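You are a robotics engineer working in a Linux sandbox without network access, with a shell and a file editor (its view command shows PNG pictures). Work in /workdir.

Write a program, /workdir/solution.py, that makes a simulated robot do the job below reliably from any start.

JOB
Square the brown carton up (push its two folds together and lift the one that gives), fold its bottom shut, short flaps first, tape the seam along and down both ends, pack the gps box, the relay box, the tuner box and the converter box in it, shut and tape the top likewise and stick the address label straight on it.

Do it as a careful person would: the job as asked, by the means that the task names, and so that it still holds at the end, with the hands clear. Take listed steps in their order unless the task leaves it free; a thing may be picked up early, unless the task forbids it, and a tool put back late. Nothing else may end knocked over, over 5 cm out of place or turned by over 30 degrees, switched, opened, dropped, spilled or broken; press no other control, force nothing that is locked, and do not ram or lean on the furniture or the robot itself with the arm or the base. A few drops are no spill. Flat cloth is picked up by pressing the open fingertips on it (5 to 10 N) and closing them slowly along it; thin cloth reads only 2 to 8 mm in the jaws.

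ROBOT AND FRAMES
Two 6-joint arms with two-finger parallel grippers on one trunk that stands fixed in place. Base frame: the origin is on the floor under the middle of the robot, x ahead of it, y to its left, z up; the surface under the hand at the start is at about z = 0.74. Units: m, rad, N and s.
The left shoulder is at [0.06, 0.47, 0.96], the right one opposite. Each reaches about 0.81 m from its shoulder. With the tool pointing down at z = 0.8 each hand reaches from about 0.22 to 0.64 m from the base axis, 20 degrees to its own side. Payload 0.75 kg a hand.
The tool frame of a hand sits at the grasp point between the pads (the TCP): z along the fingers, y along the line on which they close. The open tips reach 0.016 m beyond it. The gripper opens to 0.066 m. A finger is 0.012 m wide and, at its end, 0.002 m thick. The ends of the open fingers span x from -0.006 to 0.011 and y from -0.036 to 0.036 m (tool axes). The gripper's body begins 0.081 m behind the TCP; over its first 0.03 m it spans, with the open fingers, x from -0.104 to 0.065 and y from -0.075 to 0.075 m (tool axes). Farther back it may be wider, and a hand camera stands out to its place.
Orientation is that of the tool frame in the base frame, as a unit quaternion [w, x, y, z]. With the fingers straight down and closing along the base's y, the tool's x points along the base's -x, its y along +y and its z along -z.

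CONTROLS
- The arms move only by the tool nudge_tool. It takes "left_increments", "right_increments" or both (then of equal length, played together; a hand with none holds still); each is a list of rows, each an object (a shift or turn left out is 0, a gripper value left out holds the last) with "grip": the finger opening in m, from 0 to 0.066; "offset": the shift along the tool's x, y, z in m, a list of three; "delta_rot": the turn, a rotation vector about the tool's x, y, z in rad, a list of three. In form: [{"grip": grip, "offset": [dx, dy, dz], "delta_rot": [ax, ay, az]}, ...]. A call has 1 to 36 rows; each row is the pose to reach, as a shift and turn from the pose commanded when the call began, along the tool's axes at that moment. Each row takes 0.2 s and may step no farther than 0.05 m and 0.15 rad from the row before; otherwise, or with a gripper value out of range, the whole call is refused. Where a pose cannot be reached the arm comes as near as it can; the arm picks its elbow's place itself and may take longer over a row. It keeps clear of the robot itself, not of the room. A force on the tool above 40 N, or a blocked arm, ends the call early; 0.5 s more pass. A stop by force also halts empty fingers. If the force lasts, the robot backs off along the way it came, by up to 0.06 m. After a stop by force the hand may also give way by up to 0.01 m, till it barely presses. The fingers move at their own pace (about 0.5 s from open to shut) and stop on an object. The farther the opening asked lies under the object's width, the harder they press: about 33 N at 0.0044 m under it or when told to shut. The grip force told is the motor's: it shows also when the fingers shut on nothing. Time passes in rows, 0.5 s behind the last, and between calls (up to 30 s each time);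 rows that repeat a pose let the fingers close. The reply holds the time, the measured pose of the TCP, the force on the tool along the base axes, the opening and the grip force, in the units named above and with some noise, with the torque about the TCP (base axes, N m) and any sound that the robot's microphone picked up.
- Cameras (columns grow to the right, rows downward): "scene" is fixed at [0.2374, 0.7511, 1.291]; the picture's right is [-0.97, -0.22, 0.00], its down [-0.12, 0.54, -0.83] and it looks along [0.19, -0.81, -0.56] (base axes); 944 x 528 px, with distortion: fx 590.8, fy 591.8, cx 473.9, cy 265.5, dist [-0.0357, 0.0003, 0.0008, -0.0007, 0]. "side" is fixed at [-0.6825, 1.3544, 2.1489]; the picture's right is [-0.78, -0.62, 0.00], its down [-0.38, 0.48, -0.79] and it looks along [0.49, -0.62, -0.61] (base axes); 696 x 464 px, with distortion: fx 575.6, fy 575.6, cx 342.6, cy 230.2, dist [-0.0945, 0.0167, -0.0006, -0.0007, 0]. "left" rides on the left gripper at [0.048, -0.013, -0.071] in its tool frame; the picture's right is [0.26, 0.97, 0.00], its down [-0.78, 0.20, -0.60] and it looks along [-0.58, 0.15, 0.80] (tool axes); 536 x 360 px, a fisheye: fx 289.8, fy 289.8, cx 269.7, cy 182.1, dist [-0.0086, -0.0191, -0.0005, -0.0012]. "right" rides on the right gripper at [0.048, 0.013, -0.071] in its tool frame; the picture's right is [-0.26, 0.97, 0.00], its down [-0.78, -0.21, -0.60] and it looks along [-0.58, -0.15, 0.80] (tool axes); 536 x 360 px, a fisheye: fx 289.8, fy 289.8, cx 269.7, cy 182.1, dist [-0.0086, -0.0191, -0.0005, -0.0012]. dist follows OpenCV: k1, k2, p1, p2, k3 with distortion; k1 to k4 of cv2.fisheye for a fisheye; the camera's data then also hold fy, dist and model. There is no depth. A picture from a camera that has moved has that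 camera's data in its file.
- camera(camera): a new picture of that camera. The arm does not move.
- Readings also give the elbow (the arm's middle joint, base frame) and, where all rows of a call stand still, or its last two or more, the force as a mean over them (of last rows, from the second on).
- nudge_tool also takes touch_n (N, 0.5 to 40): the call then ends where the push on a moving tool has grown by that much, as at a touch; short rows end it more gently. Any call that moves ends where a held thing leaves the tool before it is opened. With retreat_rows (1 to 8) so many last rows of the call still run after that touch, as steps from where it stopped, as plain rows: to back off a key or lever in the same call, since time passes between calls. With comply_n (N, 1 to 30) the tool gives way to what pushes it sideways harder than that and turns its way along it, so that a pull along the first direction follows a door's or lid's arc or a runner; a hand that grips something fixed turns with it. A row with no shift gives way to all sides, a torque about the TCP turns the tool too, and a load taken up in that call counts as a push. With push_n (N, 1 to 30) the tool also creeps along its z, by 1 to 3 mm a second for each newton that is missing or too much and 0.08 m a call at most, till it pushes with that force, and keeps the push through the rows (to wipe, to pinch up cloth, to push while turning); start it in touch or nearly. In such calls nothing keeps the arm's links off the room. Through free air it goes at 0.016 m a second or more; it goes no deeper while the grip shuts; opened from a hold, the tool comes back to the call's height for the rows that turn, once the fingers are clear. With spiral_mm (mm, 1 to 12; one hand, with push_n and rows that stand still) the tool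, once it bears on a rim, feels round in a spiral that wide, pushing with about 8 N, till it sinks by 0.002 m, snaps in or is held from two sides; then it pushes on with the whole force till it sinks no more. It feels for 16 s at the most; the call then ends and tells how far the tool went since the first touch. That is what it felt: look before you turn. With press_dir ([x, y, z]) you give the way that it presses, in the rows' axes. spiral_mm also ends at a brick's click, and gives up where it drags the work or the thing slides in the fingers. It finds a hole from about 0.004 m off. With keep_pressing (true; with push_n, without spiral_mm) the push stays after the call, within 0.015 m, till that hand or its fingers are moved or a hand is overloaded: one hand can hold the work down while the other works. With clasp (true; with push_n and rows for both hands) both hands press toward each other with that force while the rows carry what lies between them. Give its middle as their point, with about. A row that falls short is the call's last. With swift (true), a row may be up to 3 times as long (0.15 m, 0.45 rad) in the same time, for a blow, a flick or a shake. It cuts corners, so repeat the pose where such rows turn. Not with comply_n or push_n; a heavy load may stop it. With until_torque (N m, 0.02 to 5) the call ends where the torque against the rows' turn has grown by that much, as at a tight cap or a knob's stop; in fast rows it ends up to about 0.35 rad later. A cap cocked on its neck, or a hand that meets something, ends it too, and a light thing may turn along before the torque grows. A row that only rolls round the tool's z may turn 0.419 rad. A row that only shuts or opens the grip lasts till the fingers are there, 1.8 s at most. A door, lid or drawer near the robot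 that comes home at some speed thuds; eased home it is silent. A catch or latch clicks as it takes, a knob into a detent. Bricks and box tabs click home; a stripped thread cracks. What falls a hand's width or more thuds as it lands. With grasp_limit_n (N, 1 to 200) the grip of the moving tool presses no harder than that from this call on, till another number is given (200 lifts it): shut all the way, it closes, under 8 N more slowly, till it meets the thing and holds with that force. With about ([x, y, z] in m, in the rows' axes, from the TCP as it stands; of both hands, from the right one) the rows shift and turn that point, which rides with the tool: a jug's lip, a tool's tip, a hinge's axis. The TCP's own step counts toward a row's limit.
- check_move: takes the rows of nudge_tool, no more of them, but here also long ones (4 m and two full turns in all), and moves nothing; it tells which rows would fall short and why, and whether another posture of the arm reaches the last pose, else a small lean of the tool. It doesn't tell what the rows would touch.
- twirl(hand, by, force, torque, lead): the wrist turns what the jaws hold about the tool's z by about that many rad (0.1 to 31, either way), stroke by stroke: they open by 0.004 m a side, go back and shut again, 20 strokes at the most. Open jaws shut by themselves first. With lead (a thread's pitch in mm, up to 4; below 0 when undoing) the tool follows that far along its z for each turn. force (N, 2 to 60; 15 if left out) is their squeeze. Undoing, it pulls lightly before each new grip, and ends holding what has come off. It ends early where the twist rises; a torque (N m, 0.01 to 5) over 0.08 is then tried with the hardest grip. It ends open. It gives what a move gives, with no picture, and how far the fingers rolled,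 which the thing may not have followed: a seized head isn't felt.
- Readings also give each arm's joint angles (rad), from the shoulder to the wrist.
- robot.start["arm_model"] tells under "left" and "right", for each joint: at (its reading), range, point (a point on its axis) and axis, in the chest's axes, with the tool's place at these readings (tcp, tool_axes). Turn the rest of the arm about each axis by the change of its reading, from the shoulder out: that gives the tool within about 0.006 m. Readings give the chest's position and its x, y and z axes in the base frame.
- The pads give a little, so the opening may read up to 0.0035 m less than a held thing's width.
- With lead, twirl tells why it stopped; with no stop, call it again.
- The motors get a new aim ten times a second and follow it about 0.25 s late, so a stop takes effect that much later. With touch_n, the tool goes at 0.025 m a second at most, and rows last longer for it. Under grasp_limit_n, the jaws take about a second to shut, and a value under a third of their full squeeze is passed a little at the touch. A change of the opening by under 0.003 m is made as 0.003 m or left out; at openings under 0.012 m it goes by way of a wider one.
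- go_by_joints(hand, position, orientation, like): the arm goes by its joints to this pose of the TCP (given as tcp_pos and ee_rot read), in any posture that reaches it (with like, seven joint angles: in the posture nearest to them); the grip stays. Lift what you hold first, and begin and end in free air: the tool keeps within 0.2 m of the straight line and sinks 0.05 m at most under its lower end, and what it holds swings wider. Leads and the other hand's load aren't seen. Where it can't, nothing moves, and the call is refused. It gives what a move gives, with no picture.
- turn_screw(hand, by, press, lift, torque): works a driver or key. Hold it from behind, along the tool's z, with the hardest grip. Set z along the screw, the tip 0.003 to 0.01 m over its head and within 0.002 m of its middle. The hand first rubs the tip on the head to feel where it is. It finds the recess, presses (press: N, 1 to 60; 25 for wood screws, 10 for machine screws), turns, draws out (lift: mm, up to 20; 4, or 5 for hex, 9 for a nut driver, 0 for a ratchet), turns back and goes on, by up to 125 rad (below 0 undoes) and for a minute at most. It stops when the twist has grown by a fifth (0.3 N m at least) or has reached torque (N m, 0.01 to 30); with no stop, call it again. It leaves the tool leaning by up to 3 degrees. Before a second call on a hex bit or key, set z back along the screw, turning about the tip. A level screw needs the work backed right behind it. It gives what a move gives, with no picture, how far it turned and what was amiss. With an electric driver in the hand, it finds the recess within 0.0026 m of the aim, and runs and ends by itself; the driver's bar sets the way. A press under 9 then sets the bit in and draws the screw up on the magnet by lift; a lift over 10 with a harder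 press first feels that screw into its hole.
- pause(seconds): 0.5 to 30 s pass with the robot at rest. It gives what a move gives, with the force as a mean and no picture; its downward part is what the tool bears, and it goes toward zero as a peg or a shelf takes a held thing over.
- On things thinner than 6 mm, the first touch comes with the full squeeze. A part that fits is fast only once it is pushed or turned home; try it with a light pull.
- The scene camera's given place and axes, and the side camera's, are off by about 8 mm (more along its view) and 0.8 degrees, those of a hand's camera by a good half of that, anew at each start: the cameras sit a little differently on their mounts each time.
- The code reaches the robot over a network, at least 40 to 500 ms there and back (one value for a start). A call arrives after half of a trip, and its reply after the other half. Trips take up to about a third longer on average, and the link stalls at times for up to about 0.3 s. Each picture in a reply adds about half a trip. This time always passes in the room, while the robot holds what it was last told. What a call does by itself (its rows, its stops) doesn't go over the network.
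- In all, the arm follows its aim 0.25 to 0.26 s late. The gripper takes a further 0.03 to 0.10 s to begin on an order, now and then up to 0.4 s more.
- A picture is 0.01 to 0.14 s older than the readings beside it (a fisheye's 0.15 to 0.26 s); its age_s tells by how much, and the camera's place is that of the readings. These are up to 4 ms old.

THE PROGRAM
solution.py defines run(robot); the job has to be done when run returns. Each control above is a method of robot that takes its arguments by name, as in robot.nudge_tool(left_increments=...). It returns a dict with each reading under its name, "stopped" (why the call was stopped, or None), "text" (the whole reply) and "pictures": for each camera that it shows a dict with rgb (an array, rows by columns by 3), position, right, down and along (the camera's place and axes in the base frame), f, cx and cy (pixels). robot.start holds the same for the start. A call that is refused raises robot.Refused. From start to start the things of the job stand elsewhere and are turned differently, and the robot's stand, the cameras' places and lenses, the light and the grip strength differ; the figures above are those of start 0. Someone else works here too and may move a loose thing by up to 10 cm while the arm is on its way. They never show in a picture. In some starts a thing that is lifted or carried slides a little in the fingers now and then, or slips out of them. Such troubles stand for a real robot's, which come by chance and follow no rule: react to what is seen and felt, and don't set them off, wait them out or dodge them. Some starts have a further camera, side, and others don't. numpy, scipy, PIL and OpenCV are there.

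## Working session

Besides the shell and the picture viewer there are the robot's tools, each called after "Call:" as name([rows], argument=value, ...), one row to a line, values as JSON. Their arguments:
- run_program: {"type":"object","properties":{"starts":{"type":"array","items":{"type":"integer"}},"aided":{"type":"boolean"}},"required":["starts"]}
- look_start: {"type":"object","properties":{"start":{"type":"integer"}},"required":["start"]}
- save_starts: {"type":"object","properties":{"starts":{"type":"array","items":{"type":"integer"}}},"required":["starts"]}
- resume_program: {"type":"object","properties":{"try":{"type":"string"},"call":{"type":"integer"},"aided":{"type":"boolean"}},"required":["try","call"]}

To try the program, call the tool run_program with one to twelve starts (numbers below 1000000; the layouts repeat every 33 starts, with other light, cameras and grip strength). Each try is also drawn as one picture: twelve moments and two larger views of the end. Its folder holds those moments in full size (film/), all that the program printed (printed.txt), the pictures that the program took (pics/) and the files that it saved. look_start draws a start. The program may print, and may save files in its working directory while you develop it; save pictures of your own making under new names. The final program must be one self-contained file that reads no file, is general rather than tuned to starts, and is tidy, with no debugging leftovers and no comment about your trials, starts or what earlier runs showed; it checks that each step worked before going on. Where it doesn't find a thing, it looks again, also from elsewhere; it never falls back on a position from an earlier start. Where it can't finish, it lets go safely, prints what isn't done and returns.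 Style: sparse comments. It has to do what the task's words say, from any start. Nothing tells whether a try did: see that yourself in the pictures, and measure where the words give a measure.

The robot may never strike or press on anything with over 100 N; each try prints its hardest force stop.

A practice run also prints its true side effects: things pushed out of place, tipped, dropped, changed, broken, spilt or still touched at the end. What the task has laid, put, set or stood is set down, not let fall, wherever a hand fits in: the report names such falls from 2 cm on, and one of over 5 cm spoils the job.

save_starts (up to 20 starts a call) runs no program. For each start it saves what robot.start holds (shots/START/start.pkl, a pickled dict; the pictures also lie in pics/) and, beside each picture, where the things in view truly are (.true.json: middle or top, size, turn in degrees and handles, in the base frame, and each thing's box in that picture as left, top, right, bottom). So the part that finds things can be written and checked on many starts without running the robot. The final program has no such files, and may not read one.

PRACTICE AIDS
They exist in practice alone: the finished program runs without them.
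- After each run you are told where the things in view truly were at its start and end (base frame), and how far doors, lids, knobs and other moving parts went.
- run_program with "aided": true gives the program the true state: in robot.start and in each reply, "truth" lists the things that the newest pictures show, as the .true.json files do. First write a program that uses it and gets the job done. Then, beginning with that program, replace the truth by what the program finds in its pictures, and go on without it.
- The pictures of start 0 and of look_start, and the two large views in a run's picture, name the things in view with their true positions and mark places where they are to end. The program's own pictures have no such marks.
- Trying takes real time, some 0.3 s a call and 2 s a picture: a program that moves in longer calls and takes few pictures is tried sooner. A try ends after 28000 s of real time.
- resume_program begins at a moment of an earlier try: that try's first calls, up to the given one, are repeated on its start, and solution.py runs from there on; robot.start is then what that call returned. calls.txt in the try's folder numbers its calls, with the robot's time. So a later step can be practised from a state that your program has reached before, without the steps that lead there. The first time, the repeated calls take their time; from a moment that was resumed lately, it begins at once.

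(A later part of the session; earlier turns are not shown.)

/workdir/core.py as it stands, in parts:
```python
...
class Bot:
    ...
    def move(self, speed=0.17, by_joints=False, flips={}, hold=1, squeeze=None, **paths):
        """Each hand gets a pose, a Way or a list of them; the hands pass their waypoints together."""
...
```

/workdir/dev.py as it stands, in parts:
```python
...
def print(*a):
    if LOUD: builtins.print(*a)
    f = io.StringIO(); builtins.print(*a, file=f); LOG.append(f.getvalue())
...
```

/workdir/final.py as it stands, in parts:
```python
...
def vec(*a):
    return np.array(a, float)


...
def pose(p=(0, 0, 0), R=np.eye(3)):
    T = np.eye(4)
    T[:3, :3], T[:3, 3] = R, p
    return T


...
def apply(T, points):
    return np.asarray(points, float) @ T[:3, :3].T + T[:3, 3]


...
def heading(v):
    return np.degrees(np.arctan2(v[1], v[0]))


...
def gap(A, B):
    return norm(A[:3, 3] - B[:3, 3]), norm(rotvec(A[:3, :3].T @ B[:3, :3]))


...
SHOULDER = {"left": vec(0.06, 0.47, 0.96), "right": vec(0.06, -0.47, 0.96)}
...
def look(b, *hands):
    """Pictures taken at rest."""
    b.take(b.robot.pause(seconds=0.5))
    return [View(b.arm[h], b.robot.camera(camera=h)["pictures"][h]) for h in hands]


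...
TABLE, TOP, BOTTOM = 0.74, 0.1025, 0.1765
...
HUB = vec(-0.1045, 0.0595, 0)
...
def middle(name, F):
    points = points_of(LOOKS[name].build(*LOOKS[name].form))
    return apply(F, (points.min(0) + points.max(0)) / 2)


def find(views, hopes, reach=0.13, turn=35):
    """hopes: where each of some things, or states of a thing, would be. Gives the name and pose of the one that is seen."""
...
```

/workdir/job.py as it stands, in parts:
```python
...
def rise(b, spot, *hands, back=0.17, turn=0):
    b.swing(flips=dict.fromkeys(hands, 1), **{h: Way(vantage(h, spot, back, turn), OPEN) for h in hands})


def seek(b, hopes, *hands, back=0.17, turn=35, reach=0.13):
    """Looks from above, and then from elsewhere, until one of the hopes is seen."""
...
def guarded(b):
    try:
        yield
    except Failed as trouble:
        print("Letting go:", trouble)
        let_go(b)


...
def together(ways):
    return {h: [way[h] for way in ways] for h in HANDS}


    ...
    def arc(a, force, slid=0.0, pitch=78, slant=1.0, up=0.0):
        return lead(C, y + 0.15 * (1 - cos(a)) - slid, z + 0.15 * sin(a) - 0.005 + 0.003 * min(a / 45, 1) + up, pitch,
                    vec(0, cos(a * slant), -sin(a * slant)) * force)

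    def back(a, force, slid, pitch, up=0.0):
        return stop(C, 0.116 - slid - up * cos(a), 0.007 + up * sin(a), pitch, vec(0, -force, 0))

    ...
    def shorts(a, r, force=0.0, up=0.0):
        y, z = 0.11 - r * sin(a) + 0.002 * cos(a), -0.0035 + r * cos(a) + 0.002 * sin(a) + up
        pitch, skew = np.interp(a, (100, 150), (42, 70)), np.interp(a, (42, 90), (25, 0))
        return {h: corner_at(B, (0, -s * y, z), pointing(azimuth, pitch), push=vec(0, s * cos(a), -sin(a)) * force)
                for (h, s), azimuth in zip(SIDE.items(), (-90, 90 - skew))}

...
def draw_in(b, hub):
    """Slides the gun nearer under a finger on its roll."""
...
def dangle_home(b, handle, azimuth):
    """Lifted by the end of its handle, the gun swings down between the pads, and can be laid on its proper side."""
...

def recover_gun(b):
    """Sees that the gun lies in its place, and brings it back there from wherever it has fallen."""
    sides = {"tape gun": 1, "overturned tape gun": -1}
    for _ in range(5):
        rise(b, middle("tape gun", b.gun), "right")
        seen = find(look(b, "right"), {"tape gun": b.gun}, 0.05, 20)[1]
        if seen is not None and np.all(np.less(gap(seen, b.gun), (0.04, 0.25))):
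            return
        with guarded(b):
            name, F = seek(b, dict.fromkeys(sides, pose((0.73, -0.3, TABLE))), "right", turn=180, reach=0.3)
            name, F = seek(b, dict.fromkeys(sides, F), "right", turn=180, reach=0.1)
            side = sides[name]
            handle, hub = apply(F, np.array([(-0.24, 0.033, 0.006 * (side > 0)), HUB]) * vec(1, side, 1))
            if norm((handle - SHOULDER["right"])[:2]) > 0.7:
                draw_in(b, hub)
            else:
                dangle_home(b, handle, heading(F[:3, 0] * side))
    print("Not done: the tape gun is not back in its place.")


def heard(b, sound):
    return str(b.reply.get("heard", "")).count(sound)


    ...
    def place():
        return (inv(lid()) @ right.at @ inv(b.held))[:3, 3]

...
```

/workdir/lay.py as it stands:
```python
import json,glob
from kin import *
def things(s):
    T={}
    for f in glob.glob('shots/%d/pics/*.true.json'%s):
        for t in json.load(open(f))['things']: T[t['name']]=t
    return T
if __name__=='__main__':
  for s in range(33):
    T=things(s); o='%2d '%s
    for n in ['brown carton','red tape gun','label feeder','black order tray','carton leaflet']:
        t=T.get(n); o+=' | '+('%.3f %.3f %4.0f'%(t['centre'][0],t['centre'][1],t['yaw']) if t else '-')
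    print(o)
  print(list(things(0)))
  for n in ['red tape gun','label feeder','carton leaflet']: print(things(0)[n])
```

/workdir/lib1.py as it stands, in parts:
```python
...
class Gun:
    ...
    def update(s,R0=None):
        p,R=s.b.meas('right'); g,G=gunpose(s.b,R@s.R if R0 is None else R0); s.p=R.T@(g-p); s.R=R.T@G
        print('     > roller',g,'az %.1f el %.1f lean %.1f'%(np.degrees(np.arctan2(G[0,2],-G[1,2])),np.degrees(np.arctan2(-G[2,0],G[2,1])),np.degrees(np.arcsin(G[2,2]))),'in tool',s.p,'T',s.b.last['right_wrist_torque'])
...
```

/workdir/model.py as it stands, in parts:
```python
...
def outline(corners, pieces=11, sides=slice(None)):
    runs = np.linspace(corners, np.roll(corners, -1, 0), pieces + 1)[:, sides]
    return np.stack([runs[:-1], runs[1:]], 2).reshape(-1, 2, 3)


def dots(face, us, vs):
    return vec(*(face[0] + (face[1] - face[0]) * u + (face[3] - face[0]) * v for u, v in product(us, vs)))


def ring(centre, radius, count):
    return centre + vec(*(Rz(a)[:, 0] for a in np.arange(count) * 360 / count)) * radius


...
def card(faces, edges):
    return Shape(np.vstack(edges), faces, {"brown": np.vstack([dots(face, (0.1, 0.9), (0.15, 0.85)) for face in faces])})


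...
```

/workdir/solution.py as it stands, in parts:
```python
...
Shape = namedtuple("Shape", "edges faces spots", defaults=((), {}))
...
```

Call:
resume_program(try="141_start52", call=194, aided=true)

```text
start 52: the program ran to its end; ended at 529 s after 36 calls; force stops 0; side effects: none; picture: runs/149_start52/film.png
truly, at the start (base frame, m): brown carton middle [0.405, 0.036, 0.742], turned -89.0 degrees; gps box middle [0.515, 0.409, 0.76], turned -178.0 degrees; brown carton inside top [0.361, 0.035, 0.818], turned -89.0 degrees; relay box middle [0.426, 0.398, 0.757], turned -178.0 degrees; tuner box middle [0.522, 0.286, 0.756], turned -178.0 degrees; converter box middle [0.43, 0.276, 0.762], turned -178.0 degrees; address label middle [0.371, -0.496, 0.815], turned -83.0 degrees; brown carton back bottom flap middle [0.32, -0.116, 0.751], turned to 0.0 degrees (shut 90.0, open 0.0); black order tray middle [0.473, 0.339, 0.747], turned -178.0 degrees; brown carton back wall middle [0.409, -0.114, 0.751], turned to 178.0 degrees (shut 90.0, open 0.0); brown carton front bottom flap middle [0.317, 0.034, 0.742], turned to 0.0 degrees (shut 90.0, open 0.0); brown carton back top flap middle [0.498, -0.111, 0.751], turned to 0.0 degrees (shut 90.0, open 0.0); brown carton left bottom flap middle [0.32, 0.069, 0.748], turned to 0.0 degrees (shut 90.0, open 0.0); brown carton left wall middle [0.404, 0.071, 0.748], turned to 2.0 degrees (shut 90.0, open 0.0); brown carton front top flap middle [0.494, 0.038, 0.742], turned to 0.0 degrees (shut 90.0, open 0.0); brown carton left top flap middle [0.489, 0.073, 0.748], turned to 0.0 degrees (shut 90.0, open 0.0)
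truly, at the end (base frame, m): brown carton middle [0.346, -0.111, 0.866], turned -42.0 degrees; gps box middle [0.515, 0.409, 0.76], turned -178.0 degrees; brown carton inside top [0.397, -0.054, 0.911], turned -42.0 degrees; relay box middle [0.426, 0.398, 0.757], turned -178.0 degrees; tuner box middle [0.522, 0.286, 0.756], turned -178.0 degrees; converter box middle [0.43, 0.276, 0.762], turned -178.0 degrees; address label middle [0.371, -0.496, 0.815], turned -83.0 degrees; brown carton left bottom flap middle [0.342, -0.004, 0.908], turned to 98.4 degrees (shut 90.0, open 0.0); brown carton left wall middle [0.314, 0.021, 0.866], turned to 89.8 degrees (shut 90.0, open 0.0); brown carton back bottom flap middle [0.423, -0.025, 0.917], turned to 90.9 degrees (shut 90.0, open 0.0); brown carton front bottom flap middle [0.371, -0.083, 0.917], turned to 90.9 degrees (shut 90.0, open 0.0); brown carton back wall middle [0.449, 0.003, 0.866], turned to 90.2 degrees (shut 90.0, open 0.0); label feeder middle [0.396, -0.493, 0.777], turned -83.0 degrees; brown carton left top flap middle [0.314, 0.021, 0.782], turned to 0.0 degrees (shut 90.0, open 0.0); brown carton right bottom flap middle [0.452, -0.104, 0.908], turned to 98.5 degrees (shut 90.0, open 0.0); brown carton back top flap middle [0.448, 0.002, 0.778], turned to 2.1 degrees (shut 90.0, open 0.0)
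truly, parts that move: brown carton back bottom flap turns from 90 (shut) to 0 (open) degrees: 0 at the start, 0 to 90.9 on the way, 90.9 at the end; brown carton back wall turns from 90 (shut) to 0 (open) degrees: 178 at the start, 90.2 to 178 on the way, 90.2 at the end; brown carton front bottom flap turns from 90 (shut) to 0 (open) degrees: 0 at the start, 0 to 90.9 on the way, 90.9 at the end; brown carton back top flap turns from 90 (shut) to 0 (open) degrees: 0 at the start, 0 to 2.1 on the way, 2.1 at the end; brown carton left bottom flap turns from 90 (shut) to 0 (open) degrees: 0 at the start, 0 to 98.4 on the way, 98.4 at the end; brown carton left wall turns from 90 (shut) to 0 (open) degrees: 2 at the start, 2 to 89.8 on the way, 89.8 at the end; brown carton front top flap turns from 90 (shut) to 0 (open) degrees: 0 at the start, 0 to 0.7 on the way, 0.7 at the end; brown carton left top flap turns from 90 (shut) to 0 (open) degrees: 0 at the start, 0 to 0 on the way, 0 at the end
x [194 t441] l-1,0,0 F-1,3,-2 r1,0,-1 F1,1,-2 | kbf=91 fbf=91 ftf=1 lbf=98 lw=90 rbf=98 346,-111,866 y-42 t90
   find tape gun: NONE (-203 .10 .00 .18) err 116,-86,-349 35.0 TRULY tape gun FAR
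   find tape gun: ok (138 .55 .88 .65) (75 .36 .73 .59) err 88,137,-349 -61.3 FAR
   find tape gun: ok (366 .63 .94 .69) (96 .20 .82 .53) err 22,114,-348 -26.0 FAR
MOVED 207 red tape gun [0.76, -0.343, 0.77] 123.0 [0.609, -0.283, 0.769] 126.0 0.08
T drawn 50,-183,29 r-1,1,-76 x-251 F-1,-2  w0.0 
   find tape gun: ok (148 .50 .40 .43) err -206,4,0 65.3 FAR
   find tape gun: ok (418 .85 .91 .39) (151 .40 .83 .39) err -6,10,0 -2.2
   find tape gun: ok (477 .78 .95 .56) (187 .55 .81 .51) err -7,9,0 -1.6
end 23.4 [222 t504] r1,1,1 F-5,0,4 |
   find tape gun: ok (526 .85 .94 .47) err -10,-12,1 -1.1 FAR
done [230 t529] l-1,1,1 F0,-1,0 r4,4,3 F3,1,1 | ktf=2
```

```bash
cd /workdir; python3 - <<'E'
s=open('job.py').read()
i=s.index('def recover_gun(b'); j=s.index('def heard(')
s=s[:i]+'''def recover_gun(b):
    """Sees that the gun lies in its place, and brings it back there from wherever it has fallen."""
    sides = {"tape gun": 1, "overturned tape gun": -1}
    for _ in range(5):
        with guarded(b):
            rise(b, middle("tape gun", b.gun), "right")
            seen = find(look(b, "right"), {"tape gun": b.gun}, 0.05, 20)[1]
            if seen is not None and np.all(np.less(gap(seen, b.gun), (0.04, 0.25))):
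                return
            name, F = seek(b, dict.fromkeys(sides, pose((0.73, -0.3, TABLE))), "right", turn=180, reach=0.3)
            name, F = seek(b, dict.fromkeys(sides, F), "right", turn=180, reach=0.1)
            side = sides[name]
            handle, hub = apply(F, vec((-0.24, 0.033, 0.006 * (side > 0)), HUB) * vec(1, side, 1))
            if norm((handle - SHOULDER["right"])[:2]) > 0.7:
                draw_in(b, hub)
            else:
                dangle_home(b, handle, heading(F[:3, 0] * side))
    print("Not done: the tape gun is not back in its place.")


'''+s[j:]
open('job.py','w').write(s)
E
./go; LOW=-0.01 python3 dry.py 3 4 6 2>&1 | tail; cat build.py; python3 build.py /tmp/final.py; wc -l /tmp/final.py; awk 'length>132' /tmp/final.py | cut -c1-170; grep -n "DRY\|show(\|say(\|gs(\|TRUTH\|open(" /tmp/final.py; python3 -m pyflakes /tmp/final.py 2>&1 | head; sed -n 1,25p /tmp/final.py
```

```text
3 t872 l M12.9@532 q5 2.65@81 r M13.7@862 q5 2.89@392 ymin -0.59@438 gun 12.9 13.2
4 t874 l M12.9@533 q5 2.82@38 r M13.7@859 q5 2.89@393 ymin -0.59@438 gun 12.9 13.2
6 t875 l M13.0@449 q5 2.65@80 r M13.7@860 q5 2.89@393 ymin -0.59@438 gun 12.9 13.2
# builds the final, stripped program into the file given
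import re,sys,ast
s=''.join(open(f).read() for f in ('core.py','see.py','cal.py','fit.py','model.py','job.py'))
out=[]
for l in s.split('\n'):
    if l.rstrip().endswith('#D'): continue
    l=re.sub(r'; (show|say|gs|label_show)\(.*$','',l)
    l=re.sub(r'if \((.*)\) and not DRY:',r'if \1:',l).replace(' and not DRY','')
    out.append(l)
s='\n'.join(out)
assert not re.search(r'\b(DRY|show|say|gs|label_show|box_show)\(|DRY',s), re.search(r'.*\b(DRY|show\(|say\(|gs\().*',s)
ast.parse(s); open(sys.argv[1],'w').write(s); print(len(out),'lines',max(map(len,out)),'wide')
1736 lines 156 wide
1735 /tmp/final.py
    return card(walls + flaps, [*(outline(wall, sides=[0, 1, 2]) for wall in walls), *(outline(flap, sides=[1, 2, 3]) for flap in flaps)])
    return Shape(np.vstack(edges), handle, {"red": np.vstack([ring(hub, 0.028, 12), dots(handle[0], np.linspace(0.1, 0.9, 8), (0.2, 0.8))]),
    """By how many degrees the hue is redder than the card beside it, along the seam and down both ends. Glare leaves that as it is."""
    b.move(speed=0.06, right=[arc(30, 7), arc(40, 7, slid / 3), arc(50, 7, slid / 1.5), arc(60, 8, slid, 77), arc(72, 12, slid, 75), arc(84, 17, slid, 75)],
           left=[back(30, 6, 0, 75), back(40, 7, slid / 3, 73), back(50, 7, slid / 1.5, 73), back(60, 7, slid, 70), back(72, 6, slid, 64, 0.005),
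    b.move(**together([shorts(a, np.interp(a, (16, 60, 90, 150), (0.06, 0.05, 0.05, 0.025)), np.interp(a, (-10, 16, 90, 155), (0, 2.9, 4, 9)))
1213:def fold_longs(b, rim):
1217:    def longs(a, force=0.0, up=0.0, out=0.0):
1225:    over = rim == BOTTOM and any(0 < q[3] < 2.8 for q in b.left.postures(longs(0)["left"].pose, 1))
1226:    b.swing(flips={"left": 1 if over else -1}, **longs(0, up=0.05, out=0.015))
1227:    b.move(**longs(0, up=0.015))
1230:        b.move(speed=0.08, **together([longs(a, force) for a, force in part]))
1235:    b.move(right=[longs(90, up=0.02)["right"], longs(90, up=0.08, out=0.04)["right"]])
python3.13: No module named pyflakes
from collections import namedtuple
from contextlib import contextmanager, suppress
from functools import partial
from itertools import combinations, product

import cv2
import numpy as np
from numpy.linalg import norm
from scipy.optimize import least_squares
from scipy.spatial.transform import Rotation

HANDS = ("left", "right")
UP = np.array([0.0, 0.0, 1.0])


class Failed(Exception):
    pass


class Stopped(Failed):
    pass


# ---------------------------------------------------------------- geometry
```

```bash
cd /workdir; python3 - <<'E'
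def edit(f,pairs):
    s=open(f).read()
    for a,b in pairs:
        assert s.count(a)==1,(a,s.count(a)); s=s.replace(a,b)
    open(f,'w').write(s)
edit('model.py',[('''    return card(walls + flaps, [*(outline(wall, sides=[0, 1, 2]) for wall in walls), *(outline(flap, sides=[1, 2, 3]) for flap in flaps)])''',
'''    return card(walls + flaps, [*(outline(wall, sides=[0, 1, 2]) for wall in walls),
                                *(outline(flap, sides=[1, 2, 3]) for flap in flaps)])'''),
('''    return Shape(np.vstack(edges), handle, {"red": np.vstack([ring(hub, 0.028, 12), dots(handle[0], np.linspace(0.1, 0.9, 8), (0.2, 0.8))]),
                                            "orange": ring(hub, 0.046, 16)})''',
'''    red = np.vstack([ring(hub, 0.028, 12), dots(handle[0], np.linspace(0.1, 0.9, 8), (0.2, 0.8))])
    return Shape(np.vstack(edges), handle, {"red": red, "orange": ring(hub, 0.046, 16)})'''),
('''"""By how many degrees the hue is redder than the card beside it, along the seam and down both ends. Glare leaves that as it is."""''',
'''"""Along the seam and down both ends: by how many degrees the hue, which glare leaves alone, is redder than the card's."""''')])
edit('job.py',[('''    b.move(speed=0.06, right=[arc(30, 7), arc(40, 7, slid / 3), arc(50, 7, slid / 1.5), arc(60, 8, slid, 77), arc(72, 12, slid, 75), arc(84, 17, slid, 75)],
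           left=[back(30, 6, 0, 75), back(40, 7, slid / 3, 73), back(50, 7, slid / 1.5, 73), back(60, 7, slid, 70), back(72, 6, slid, 64, 0.005),
                 back(84, 4, slid, 57, 0.02)])''','''    b.move(speed=0.06,
           right=[arc(30, 7), arc(40, 7, slid / 3), arc(50, 7, slid / 1.5), arc(60, 8, slid, 77),
                  arc(72, 12, slid, 75), arc(84, 17, slid, 75)],
           left=[back(30, 6, 0, 75), back(40, 7, slid / 3, 73), back(50, 7, slid / 1.5, 73), back(60, 7, slid, 70),
                 back(72, 6, slid, 64, 0.005), back(84, 4, slid, 57, 0.02)])'''),
('''    b.move(**together([shorts(a, np.interp(a, (16, 60, 90, 150), (0.06, 0.05, 0.05, 0.025)), np.interp(a, (-10, 16, 90, 155), (0, 2.9, 4, 9)))
''','''    b.move(**together([shorts(a, np.interp(a, (16, 60, 90, 150), (0.06, 0.05, 0.05, 0.025)),
                              np.interp(a, (-10, 16, 90, 155), (0, 2.9, 4, 9)))
''')])
s=open('core.py').read()
if not s.startswith('"""'):
    open('core.py','w').write('"""Squares up a carton, tapes its bottom, packs four boxes, tapes its top and labels it."""\n'+s)
E
./go; LOW=-0.01 python3 dry.py 3 2>&1 | tail -3; python3 build.py solution.py; cat > chk.py <<'E'
import ast,builtins,symtable,re
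s=open('/workdir/solution.py').read(); t=symtable.symtable(s,'s','exec')
defined={x.get_name() for x in t.get_symbols() if x.is_assigned() or x.is_imported() or x.is_namespace()}
used=set()
def walk(t):
    for x in t.get_symbols():
        if x.is_referenced() and (x.is_global() or t.get_type()=='module'): used.add(x.get_name())
    if t.get_type()=='function':
        inner=set()
        def frees(c):
            for k in c.get_children(): inner.update(x.get_name() for x in k.get_symbols() if x.is_free()); frees(k)
        frees(t)
        for x in t.get_symbols():
            if x.is_local() and not x.is_referenced() and x.get_name() not in inner and x.get_name() not in ('_','.0'): print('unused local',t.get_name(),x.get_name())
    for c in t.get_children(): walk(c)
walk(t); print('undefined',used-defined-set(dir(builtins))); print('unused',defined-used)
print('attrs once',[a for a in set(re.findall(r'(?:self|b|arm)\.(\w+)',s)) if len(re.findall(r'\b'+a+r'\b',s))==1])
E
python3 chk.py
```

```text
3 t872 l M12.9@532 q5 2.65@81 r M13.7@862 q5 2.89@392 ymin -0.59@438 gun 12.9 13.2
1741 lines 132 wide
unused local jacobian q
unused local jacobian tips
unused local postures self
unused local postures T
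unused local play k
unused local move speed
unused local move flips
unused local move hold
unused local move k
unused local move steps
unused local settle tol
unused local rise spot
unused local rise back
unused local rise turn
unused local together ways
unused local fingers F
unused local fingers z
unused local fingers press
unused local pinch K
unused local pinch grip
unused local pinch back
unused local pinch press
unused local pinch R
unused local stand_up carried
unused local cage F
unused local cage half
unused local cage z
unused local cage squeeze
unused local flaps grip
unused local flaps back
unused local flaps K
unused local shorts force
unused local shorts y
unused local shorts z
unused local shorts pitch
unused local longs force
unused local longs out
unused local longs x
unused local longs z
unused local return_gun lean
unused local thumbs place
unused local lambda attempt
unused local lambda attempt
unused local lambda attempt
undefined set()
unused {'run', 'box_shape'}
attrs once []
```

Call:
run_program(starts=[100,101,102,103,104,105,106,107,108,109,110,111], aided=false)

```text
start 100: the program ran to its end; ended at 1073 s after 547 calls; force stops 0; side effects: pc label on the floor; picture: runs/150_start100/film.png
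truly, at the start (base frame, m): brown carton middle [0.462, 0.041, 0.742], turned -86.0 degrees; gps box middle [0.508, 0.296, 0.76], turned 106.0 degrees; brown carton inside top [0.418, 0.038, 0.818], turned -86.0 degrees; relay box middle [0.475, 0.381, 0.757], turned 106.0 degrees; tuner box middle [0.39, 0.26, 0.756], turned 106.0 degrees; converter box middle [0.358, 0.347, 0.762], turned 106.0 degrees; address label middle [0.334, -0.519, 0.815], turned -104.0 degrees; brown carton back bottom flap middle [0.385, -0.115, 0.751], turned to 0.0 degrees (shut 90.0, open 0.0); black order tray middle [0.43, 0.321, 0.747], turned 106.0 degrees; brown carton back wall middle [0.474, -0.108, 0.751], turned to 178.0 degrees (shut 90.0, open 0.0); brown carton front bottom flap middle [0.373, 0.034, 0.742], turned to 0.0 degrees (shut 90.0, open 0.0); brown carton left bottom flap middle [0.375, 0.07, 0.748], turned to 0.0 degrees (shut 90.0, open 0.0); red tape gun middle [0.431, -0.304, 0.769], turned -2.0 degrees; brown carton left wall middle [0.459, 0.076, 0.748], turned to 2.0 degrees (shut 90.0, open 0.0); brown carton back top flap middle [0.562, -0.101, 0.751], turned to 0.0 degrees (shut 90.0, open 0.0); brown carton front top flap middle [0.551, 0.048, 0.742], turned to 0.0 degrees (shut 90.0, open 0.0)
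truly, at the end (base frame, m): brown carton middle [0.451, 0.007, 0.792], turned -47.0 degrees; gps box middle [0.431, -0.023, 0.759], turned -136.0 degrees; brown carton inside top [0.395, -0.046, 0.748], turned -47.0 degrees; relay box middle [0.376, 0.008, 0.76], turned 132.0 degrees; tuner box middle [0.452, -0.076, 0.759], turned 135.0 degrees; converter box middle [0.424, -0.028, 0.793], turned 133.0 degrees; address label middle [0.235, -0.12, 0.026], turned -32.0 degrees; brown carton left top flap middle [0.346, 0.007, 0.836], turned to 94.4 degrees (shut 90.0, open 0.0); brown carton back top flap middle [0.369, -0.075, 0.843], turned to 90.3 degrees (shut 90.0, open 0.0); brown carton left wall middle [0.319, 0.035, 0.792], turned to 88.5 degrees (shut 90.0, open 0.0); brown carton back wall middle [0.341, -0.101, 0.792], turned to 91.5 degrees (shut 90.0, open 0.0); brown carton front top flap middle [0.423, -0.019, 0.843], turned to 90.5 degrees (shut 90.0, open 0.0); brown carton right top flap middle [0.446, -0.102, 0.838], turned to 92.2 degrees (shut 90.0, open 0.0); brown carton left bottom flap middle [0.346, 0.007, 0.745], turned to 89.7 degrees (shut 90.0, open 0.0); brown carton right wall middle [0.472, -0.129, 0.792], turned to 88.5 degrees (shut 90.0, open 0.0); brown carton back bottom flap middle [0.369, -0.075, 0.742], turned to 90.0 degrees (shut 90.0, open 0.0)
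truly, parts that move: brown carton back bottom flap turns from 90 (shut) to 0 (open) degrees: 0 at the start, 0 to 90.5 on the way, 90 at the end; brown carton back wall turns from 90 (shut) to 0 (open) degrees: 178 at the start, 45 to 178 on the way, 91.5 at the end; brown carton front bottom flap turns from 90 (shut) to 0 (open) degrees: 0 at the start, -1.2 to 90.4 on the way, 90 at the end; brown carton left bottom flap turns from 90 (shut) to 0 (open) degrees: 0 at the start, -0.1 to 150.1 on the way, 89.7 at the end; brown carton left wall turns from 90 (shut) to 0 (open) degrees: 2 at the start, 2 to 135 on the way, 88.5 at the end; brown carton back top flap turns from 90 (shut) to 0 (open) degrees: 0 at the start, -0.7 to 90.5 on the way, 90.3 at the end; brown carton front top flap turns from 90 (shut) to 0 (open) degrees: 0 at the start, -1.7 to 90.6 on the way, 90.5 at the end; brown carton left top flap turns from 90 (shut) to 0 (open) degrees: 0 at the start, 0 to 149.2 on the way, 94.4 at the end
Letting go: the label is not in the fingers
Letting go: the label is not in the fingers
Letting go: the label is not to be seen
Stopped: the label is not on the carton. Not done: sticking the label on.

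start 101: the program ran to its end; ended at 1024 s after 502 calls; force stops 0; side effects: none; picture: runs/150_start101/film.png
truly, at the start (base frame, m): brown carton middle [0.441, -0.091, 0.742], turned -72.0 degrees; gps box middle [0.408, 0.262, 0.76], turned -94.0 degrees; brown carton inside top [0.399, -0.105, 0.818], turned -72.0 degrees; relay box middle [0.41, 0.172, 0.757], turned -94.0 degrees; tuner box middle [0.531, 0.257, 0.756], turned -94.0 degrees; converter box middle [0.532, 0.164, 0.762], turned -94.0 degrees; address label middle [0.356, -0.589, 0.815], turned -78.0 degrees; brown carton left wall middle [0.431, -0.058, 0.748], turned to 2.0 degrees (shut 90.0, open 0.0); brown carton left bottom flap middle [0.35, -0.084, 0.748], turned to 0.0 degrees (shut 90.0, open 0.0); brown carton front bottom flap middle [0.357, -0.118, 0.742], turned to 0.0 degrees (shut 90.0, open 0.0); black order tray middle [0.473, 0.213, 0.747], turned -94.0 degrees; brown carton back bottom flap middle [0.402, -0.261, 0.751], turned to 0.0 degrees (shut 90.0, open 0.0); brown carton left top flap middle [0.512, -0.032, 0.748], turned to 0.0 degrees (shut 90.0, open 0.0); brown carton back wall middle [0.487, -0.234, 0.751], turned to 178.0 degrees (shut 90.0, open 0.0); brown carton front top flap middle [0.526, -0.064, 0.742], turned to 0.0 degrees (shut 90.0, open 0.0); brown carton back top flap middle [0.572, -0.207, 0.751], turned to 0.0 degrees (shut 90.0, open 0.0)
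truly, at the end (base frame, m): brown carton middle [0.442, -0.002, 0.792], turned -42.0 degrees; gps box middle [0.415, -0.032, 0.759], turned 47.0 degrees; brown carton inside top [0.391, -0.059, 0.748], turned -42.0 degrees; relay box middle [0.369, 0.001, 0.76], turned -43.0 degrees; tuner box middle [0.448, -0.077, 0.759], turned -41.0 degrees; converter box middle [0.414, -0.034, 0.793], turned -43.0 degrees; address label middle [0.408, -0.036, 0.845], turned 49.0 degrees; brown carton left top flap middle [0.334, -0.009, 0.837], turned to 93.7 degrees (shut 90.0, open 0.0); brown carton back top flap middle [0.363, -0.086, 0.843], turned to 90.3 degrees (shut 90.0, open 0.0); brown carton left wall middle [0.306, 0.017, 0.792], turned to 90.7 degrees (shut 90.0, open 0.0); brown carton front top flap middle [0.416, -0.03, 0.843], turned to 90.6 degrees (shut 90.0, open 0.0); brown carton back wall middle [0.337, -0.115, 0.792], turned to 89.3 degrees (shut 90.0, open 0.0); brown carton right top flap middle [0.445, -0.107, 0.835], turned to 95.6 degrees (shut 90.0, open 0.0); brown carton left bottom flap middle [0.335, -0.009, 0.745], turned to 89.7 degrees (shut 90.0, open 0.0); brown carton right wall middle [0.473, -0.133, 0.792], turned to 90.7 degrees (shut 90.0, open 0.0); brown carton back bottom flap middle [0.363, -0.086, 0.742], turned to 90.0 degrees (shut 90.0, open 0.0)
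truly, parts that move: brown carton left wall turns from 90 (shut) to 0 (open) degrees: 2 at the start, 2 to 135 on the way, 90.7 at the end; brown carton left bottom flap turns from 90 (shut) to 0 (open) degrees: 0 at the start, -0.5 to 149.3 on the way, 89.7 at the end; brown carton front bottom flap turns from 90 (shut) to 0 (open) degrees: 0 at the start, -0.8 to 90.5 on the way, 90 at the end; brown carton back bottom flap turns from 90 (shut) to 0 (open) degrees: 0 at the start, 0 to 90.7 on the way, 90 at the end; brown carton left top flap turns from 90 (shut) to 0 (open) degrees: 0 at the start, -0.1 to 149 on the way, 93.7 at the end; brown carton back wall turns from 90 (shut) to 0 (open) degrees: 178 at the start, 45 to 178 on the way, 89.3 at the end; brown carton front top flap turns from 90 (shut) to 0 (open) degrees: 0 at the start, -1.6 to 90.8 on the way, 90.6 at the end; brown carton back top flap turns from 90 (shut) to 0 (open) degrees: 0 at the start, -0.1 to 90.6 on the way, 90.3 at the end

start 102: the program ran to its end; ended at 991 s after 490 calls; force stops 0; side effects: none; picture: runs/150_start102/film.png
truly, at the start (base frame, m): brown carton middle [0.408, -0.013, 0.742], turned -90.0 degrees; gps box middle [0.491, 0.372, 0.76], turned 149.0 degrees; brown carton inside top [0.363, -0.013, 0.818], turned -90.0 degrees; relay box middle [0.41, 0.412, 0.757], turned 149.0 degrees; tuner box middle [0.429, 0.265, 0.756], turned 149.0 degrees; converter box middle [0.346, 0.307, 0.762], turned 149.0 degrees; address label middle [0.342, -0.528, 0.815], turned -90.0 degrees; brown carton back bottom flap middle [0.319, -0.163, 0.751], turned to 0.0 degrees (shut 90.0, open 0.0); brown carton front bottom flap middle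 [0.319, -0.013, 0.742], turned to 0.0 degrees (shut 90.0, open 0.0); brown carton back wall middle [0.408, -0.163, 0.751], turned to 178.0 degrees (shut 90.0, open 0.0); brown carton left bottom flap middle [0.323, 0.022, 0.748], turned to 0.0 degrees (shut 90.0, open 0.0); brown carton left wall middle [0.408, 0.022, 0.748], turned to 2.0 degrees (shut 90.0, open 0.0); brown carton back top flap middle [0.497, -0.163, 0.751], turned to 0.0 degrees (shut 90.0, open 0.0); brown carton front top flap middle [0.497, -0.013, 0.742], turned to 0.0 degrees (shut 90.0, open 0.0); brown carton left top flap middle [0.493, 0.022, 0.748], turned to 0.0 degrees (shut 90.0, open 0.0); red tape gun middle [0.438, -0.378, 0.769], turned 0.0 degrees
truly, at the end (base frame, m): brown carton middle [0.454, 0.001, 0.792], turned -41.0 degrees; gps box middle [0.43, -0.029, 0.759], turned -130.0 degrees; brown carton inside top [0.403, -0.057, 0.748], turned -41.0 degrees; relay box middle [0.374, 0.0, 0.76], turned 140.0 degrees; tuner box middle [0.453, -0.075, 0.759], turned 140.0 degrees; converter box middle [0.423, -0.031, 0.793], turned 139.0 degrees; address label middle [0.417, -0.029, 0.845], turned 50.0 degrees; brown carton left top flap middle [0.345, -0.007, 0.838], turned to 91.1 degrees (shut 90.0, open 0.0); brown carton back top flap middle [0.374, -0.083, 0.843], turned to 90.1 degrees (shut 90.0, open 0.0); brown carton left wall middle [0.317, 0.019, 0.792], turned to 91.6 degrees (shut 90.0, open 0.0); brown carton back wall middle [0.348, -0.111, 0.792], turned to 88.4 degrees (shut 90.0, open 0.0); brown carton front top flap middle [0.428, -0.028, 0.843], turned to 90.4 degrees (shut 90.0, open 0.0); brown carton right top flap middle [0.457, -0.103, 0.837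], turned to 92.7 degrees (shut 90.0, open 0.0); brown carton left bottom flap middle [0.345, -0.007, 0.745], turned to 89.7 degrees (shut 90.0, open 0.0); brown carton right wall middle [0.485, -0.13, 0.792], turned to 91.6 degrees (shut 90.0, open 0.0); brown carton back bottom flap middle [0.374, -0.083, 0.742], turned to 90.0 degrees (shut 90.0, open 0.0)
truly, parts that move: brown carton back bottom flap turns from 90 (shut) to 0 (open) degrees: 0 at the start, 0 to 90.5 on the way, 90 at the end; brown carton front bottom flap turns from 90 (shut) to 0 (open) degrees: 0 at the start, -0.6 to 90.4 on the way, 90 at the end; brown carton back wall turns from 90 (shut) to 0 (open) degrees: 178 at the start, 45 to 178 on the way, 88.4 at the end; brown carton left bottom flap turns from 90 (shut) to 0 (open) degrees: 0 at the start, 0 to 148.6 on the way, 89.7 at the end; brown carton left wall turns from 90 (shut) to 0 (open) degrees: 2 at the start, 2 to 135 on the way, 91.6 at the end; brown carton back top flap turns from 90 (shut) to 0 (open) degrees: 0 at the start, -0.5 to 90.4 on the way, 90.1 at the end; brown carton front top flap turns from 90 (shut) to 0 (open) degrees: 0 at the start, -1.2 to 90.5 on the way, 90.4 at the end; brown carton left top flap turns from 90 (shut) to 0 (open) degrees: 0 at the start, -0.6 to 149.2 on the way, 91.1 at the end

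start 103: the program ran to its end; ended at 1084 s after 508 calls; force stops 0; side effects: none; picture: runs/150_start103/film.png
truly, at the start (base frame, m): brown carton middle [0.407, 0.009, 0.742], turned -67.0 degrees; gps box middle [0.373, 0.245, 0.76], turned -9.0 degrees; brown carton inside top [0.366, -0.009, 0.818], turned -67.0 degrees; relay box middle [0.463, 0.239, 0.757], turned -9.0 degrees; tuner box middle [0.389, 0.367, 0.756], turned -9.0 degrees; converter box middle [0.482, 0.359, 0.762], turned -9.0 degrees; address label middle [0.326, -0.479, 0.815], turned -83.0 degrees; brown carton back bottom flap middle [0.385, -0.164, 0.751], turned to 0.0 degrees (shut 90.0, open 0.0); brown carton front bottom flap middle [0.326, -0.026, 0.742], turned to 0.0 degrees (shut 90.0, open 0.0); brown carton left bottom flap middle [0.315, 0.007, 0.748], turned to 0.0 degrees (shut 90.0, open 0.0); brown carton back wall middle [0.467, -0.129, 0.751], turned to 178.0 degrees (shut 90.0, open 0.0); brown carton left wall middle [0.393, 0.041, 0.748], turned to 2.0 degrees (shut 90.0, open 0.0); black order tray middle [0.428, 0.305, 0.747], turned -9.0 degrees; brown carton back top flap middle [0.548, -0.093, 0.751], turned to 0.0 degrees (shut 90.0, open 0.0); brown carton front top flap middle [0.489, 0.044, 0.742], turned to 0.0 degrees (shut 90.0, open 0.0); brown carton left top flap middle [0.471, 0.075, 0.748], turned to 0.0 degrees (shut 90.0, open 0.0)
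truly, at the end (base frame, m): brown carton middle [0.438, -0.014, 0.792], turned -44.0 degrees; gps box middle [0.411, -0.043, 0.759], turned 48.0 degrees; brown carton inside top [0.385, -0.069, 0.748], turned -44.0 degrees; relay box middle [0.35, -0.013, 0.76], turned 136.0 degrees; tuner box middle [0.435, -0.086, 0.759], turned 139.0 degrees; converter box middle [0.405, -0.044, 0.793], turned 137.0 degrees; address label middle [0.407, -0.049, 0.845], turned 46.0 degrees; brown carton left top flap middle [0.329, -0.017, 0.839], turned to 90.4 degrees (shut 90.0, open 0.0); brown carton back top flap middle [0.353, -0.093, 0.843], turned to 90.0 degrees (shut 90.0, open 0.0); brown carton left wall middle [0.302, 0.011, 0.792], turned to 92.2 degrees (shut 90.0, open 0.0); brown carton back wall middle [0.327, -0.12, 0.792], turned to 87.8 degrees (shut 90.0, open 0.0); brown carton front top flap middle [0.411, -0.041, 0.843], turned to 90.3 degrees (shut 90.0, open 0.0); brown carton right top flap middle [0.436, -0.117, 0.838], turned to 91.0 degrees (shut 90.0, open 0.0); brown carton left bottom flap middle [0.329, -0.017, 0.745], turned to 89.7 degrees (shut 90.0, open 0.0); brown carton right wall middle [0.463, -0.145, 0.792], turned to 92.2 degrees (shut 90.0, open 0.0); brown carton back bottom flap middle [0.353, -0.093, 0.742], turned to 90.0 degrees (shut 90.0, open 0.0)
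truly, parts that move: brown carton back bottom flap turns from 90 (shut) to 0 (open) degrees: 0 at the start, 0 to 90.4 on the way, 90 at the end; brown carton front bottom flap turns from 90 (shut) to 0 (open) degrees: 0 at the start, 0 to 90.4 on the way, 90 at the end; brown carton left bottom flap turns from 90 (shut) to 0 (open) degrees: 0 at the start, 0 to 150.2 on the way, 89.7 at the end; brown carton back wall turns from 90 (shut) to 0 (open) degrees: 178 at the start, 45 to 178 on the way, 87.8 at the end; brown carton left wall turns from 90 (shut) to 0 (open) degrees: 2 at the start, 2 to 135 on the way, 92.2 at the end; brown carton back top flap turns from 90 (shut) to 0 (open) degrees: 0 at the start, -1.5 to 90.3 on the way, 90 at the end; brown carton front top flap turns from 90 (shut) to 0 (open) degrees: 0 at the start, -1.1 to 90.4 on the way, 90.3 at the end; brown carton left top flap turns from 90 (shut) to 0 (open) degrees: 0 at the start, -0.2 to 149.1 on the way, 90.4 at the end
Letting go: the fingers missed the gps box

start 104: the program ran to its end; ended at 1100 s after 504 calls; force stops 0; side effects: none; picture: runs/150_start104/film.png
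truly, at the start (base frame, m): brown carton middle [0.408, 0.037, 0.742], turned -90.0 degrees; gps box middle [0.357, 0.411, 0.76], turned -86.0 degrees; brown carton inside top [0.363, 0.037, 0.818], turned -90.0 degrees; relay box middle [0.371, 0.322, 0.757], turned -86.0 degrees; tuner box middle [0.479, 0.423, 0.756], turned -86.0 degrees; converter box middle [0.493, 0.331, 0.762], turned -86.0 degrees; address label middle [0.342, -0.478, 0.815], turned -90.0 degrees; black order tray middle [0.428, 0.371, 0.747], turned -86.0 degrees; brown carton front bottom flap middle [0.319, 0.037, 0.742], turned to 0.0 degrees (shut 90.0, open 0.0); brown carton back bottom flap middle [0.319, -0.113, 0.751], turned to 0.0 degrees (shut 90.0, open 0.0); brown carton left bottom flap middle [0.323, 0.072, 0.748], turned to 0.0 degrees (shut 90.0, open 0.0); brown carton left wall middle [0.408, 0.072, 0.748], turned to 2.0 degrees (shut 90.0, open 0.0); brown carton back wall middle [0.408, -0.113, 0.751], turned to 178.0 degrees (shut 90.0, open 0.0); brown carton left top flap middle [0.493, 0.072, 0.748], turned to 0.0 degrees (shut 90.0, open 0.0); brown carton front top flap middle [0.497, 0.037, 0.742], turned to 0.0 degrees (shut 90.0, open 0.0); brown carton back top flap middle [0.497, -0.113, 0.751], turned to 0.0 degrees (shut 90.0, open 0.0)
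truly, at the end (base frame, m): brown carton middle [0.444, 0.0, 0.792], turned -43.0 degrees; gps box middle [0.417, -0.031, 0.759], turned 48.0 degrees; brown carton inside top [0.392, -0.057, 0.748], turned -43.0 degrees; relay box middle [0.366, 0.003, 0.76], turned -42.0 degrees; tuner box middle [0.444, -0.07, 0.759], turned -42.0 degrees; converter box middle [0.417, -0.03, 0.793], turned -42.0 degrees; address label middle [0.408, -0.033, 0.845], turned 48.0 degrees; brown carton left top flap middle [0.334, -0.006, 0.839], turned to 90.5 degrees (shut 90.0, open 0.0); brown carton back top flap middle [0.362, -0.081, 0.843], turned to 90.1 degrees (shut 90.0, open 0.0); brown carton left wall middle [0.307, 0.021, 0.792], turned to 92.1 degrees (shut 90.0, open 0.0); brown carton front top flap middle [0.418, -0.028, 0.843], turned to 90.3 degrees (shut 90.0, open 0.0); brown carton back wall middle [0.336, -0.109, 0.792], turned to 87.9 degrees (shut 90.0, open 0.0); brown carton right top flap middle [0.445, -0.103, 0.839], turned to 90.6 degrees (shut 90.0, open 0.0); brown carton left bottom flap middle [0.334, -0.006, 0.745], turned to 89.7 degrees (shut 90.0, open 0.0); brown carton right wall middle [0.472, -0.13, 0.792], turned to 92.1 degrees (shut 90.0, open 0.0); brown carton back bottom flap middle [0.362, -0.081, 0.742], turned to 90.0 degrees (shut 90.0, open 0.0)
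truly, parts that move: brown carton front bottom flap turns from 90 (shut) to 0 (open) degrees: 0 at the start, -0.7 to 90.4 on the way, 90 at the end; brown carton back bottom flap turns from 90 (shut) to 0 (open) degrees: 0 at the start, -0.9 to 90.4 on the way, 90 at the end; brown carton left bottom flap turns from 90 (shut) to 0 (open) degrees: 0 at the start, 0 to 147.7 on the way, 89.7 at the end; brown carton left wall turns from 90 (shut) to 0 (open) degrees: 2 at the start, 2 to 135 on the way, 92.1 at the end; brown carton back wall turns from 90 (shut) to 0 (open) degrees: 178 at the start, 45 to 178 on the way, 87.9 at the end; brown carton left top flap turns from 90 (shut) to 0 (open) degrees: 0 at the start, 0 to 149.3 on the way, 90.5 at the end; brown carton front top flap turns from 90 (shut) to 0 (open) degrees: 0 at the start, -1.8 to 90.4 on the way, 90.3 at the end; brown carton back top flap turns from 90 (shut) to 0 (open) degrees: 0 at the start, -0.5 to 90.4 on the way, 90.1 at the end
Letting go: the fingers missed the relay box

start 105: the program ran to its end; ended at 1181 s after 594 calls; force stops 0; side effects: none; picture: runs/150_start105/film.png
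truly, at the start (base frame, m): brown carton middle [0.452, 0.061, 0.742], turned -92.0 degrees; gps box middle [0.571, 0.326, 0.76], turned 72.0 degrees; brown carton inside top [0.407, 0.063, 0.818], turned -92.0 degrees; relay box middle [0.592, 0.414, 0.757], turned 72.0 degrees; tuner box middle [0.454, 0.362, 0.756], turned 72.0 degrees; converter box middle [0.476, 0.452, 0.762], turned 72.0 degrees; address label middle [0.421, -0.525, 0.815], turned -96.0 degrees; black order tray middle [0.521, 0.39, 0.747], turned 72.0 degrees; brown carton back bottom flap middle [0.357, -0.085, 0.751], turned to 0.0 degrees (shut 90.0, open 0.0); brown carton front bottom flap middle [0.363, 0.065, 0.742], turned to 0.0 degrees (shut 90.0, open 0.0); brown carton left bottom flap middle [0.368, 0.099, 0.748], turned to 0.0 degrees (shut 90.0, open 0.0); brown carton left wall middle [0.453, 0.096, 0.748], turned to 2.0 degrees (shut 90.0, open 0.0); brown carton back wall middle [0.446, -0.089, 0.751], turned to 178.0 degrees (shut 90.0, open 0.0); brown carton left top flap middle [0.538, 0.093, 0.748], turned to 0.0 degrees (shut 90.0, open 0.0); brown carton front top flap middle [0.54, 0.058, 0.742], turned to 0.0 degrees (shut 90.0, open 0.0); brown carton back top flap middle [0.534, -0.092, 0.751], turned to 0.0 degrees (shut 90.0, open 0.0)
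truly, at the end (base frame, m): brown carton middle [0.432, -0.011, 0.792], turned -46.0 degrees; gps box middle [0.413, -0.037, 0.759], turned 45.0 degrees; brown carton inside top [0.377, -0.064, 0.748], turned -46.0 degrees; relay box middle [0.359, -0.012, 0.76], turned 133.0 degrees; tuner box middle [0.435, -0.093, 0.759], turned 137.0 degrees; converter box middle [0.405, -0.045, 0.793], turned 134.0 degrees; address label middle [0.399, -0.042, 0.845], turned 44.0 degrees; brown carton left top flap middle [0.326, -0.011, 0.835], turned to 95.5 degrees (shut 90.0, open 0.0); brown carton back top flap middle [0.349, -0.091, 0.843], turned to 90.5 degrees (shut 90.0, open 0.0); brown carton left wall middle [0.299, 0.016, 0.792], turned to 89.8 degrees (shut 90.0, open 0.0); brown carton front top flap middle [0.405, -0.038, 0.843], turned to 90.7 degrees (shut 90.0, open 0.0); brown carton back wall middle [0.321, -0.118, 0.792], turned to 90.2 degrees (shut 90.0, open 0.0); brown carton right top flap middle [0.428, -0.118, 0.836], turned to 95.3 degrees (shut 90.0, open 0.0); brown carton left bottom flap middle [0.326, -0.011, 0.745], turned to 89.7 degrees (shut 90.0, open 0.0); brown carton right wall middle [0.454, -0.145, 0.792], turned to 89.8 degrees (shut 90.0, open 0.0); brown carton back bottom flap middle [0.349, -0.091, 0.742], turned to 90.0 degrees (shut 90.0, open 0.0)
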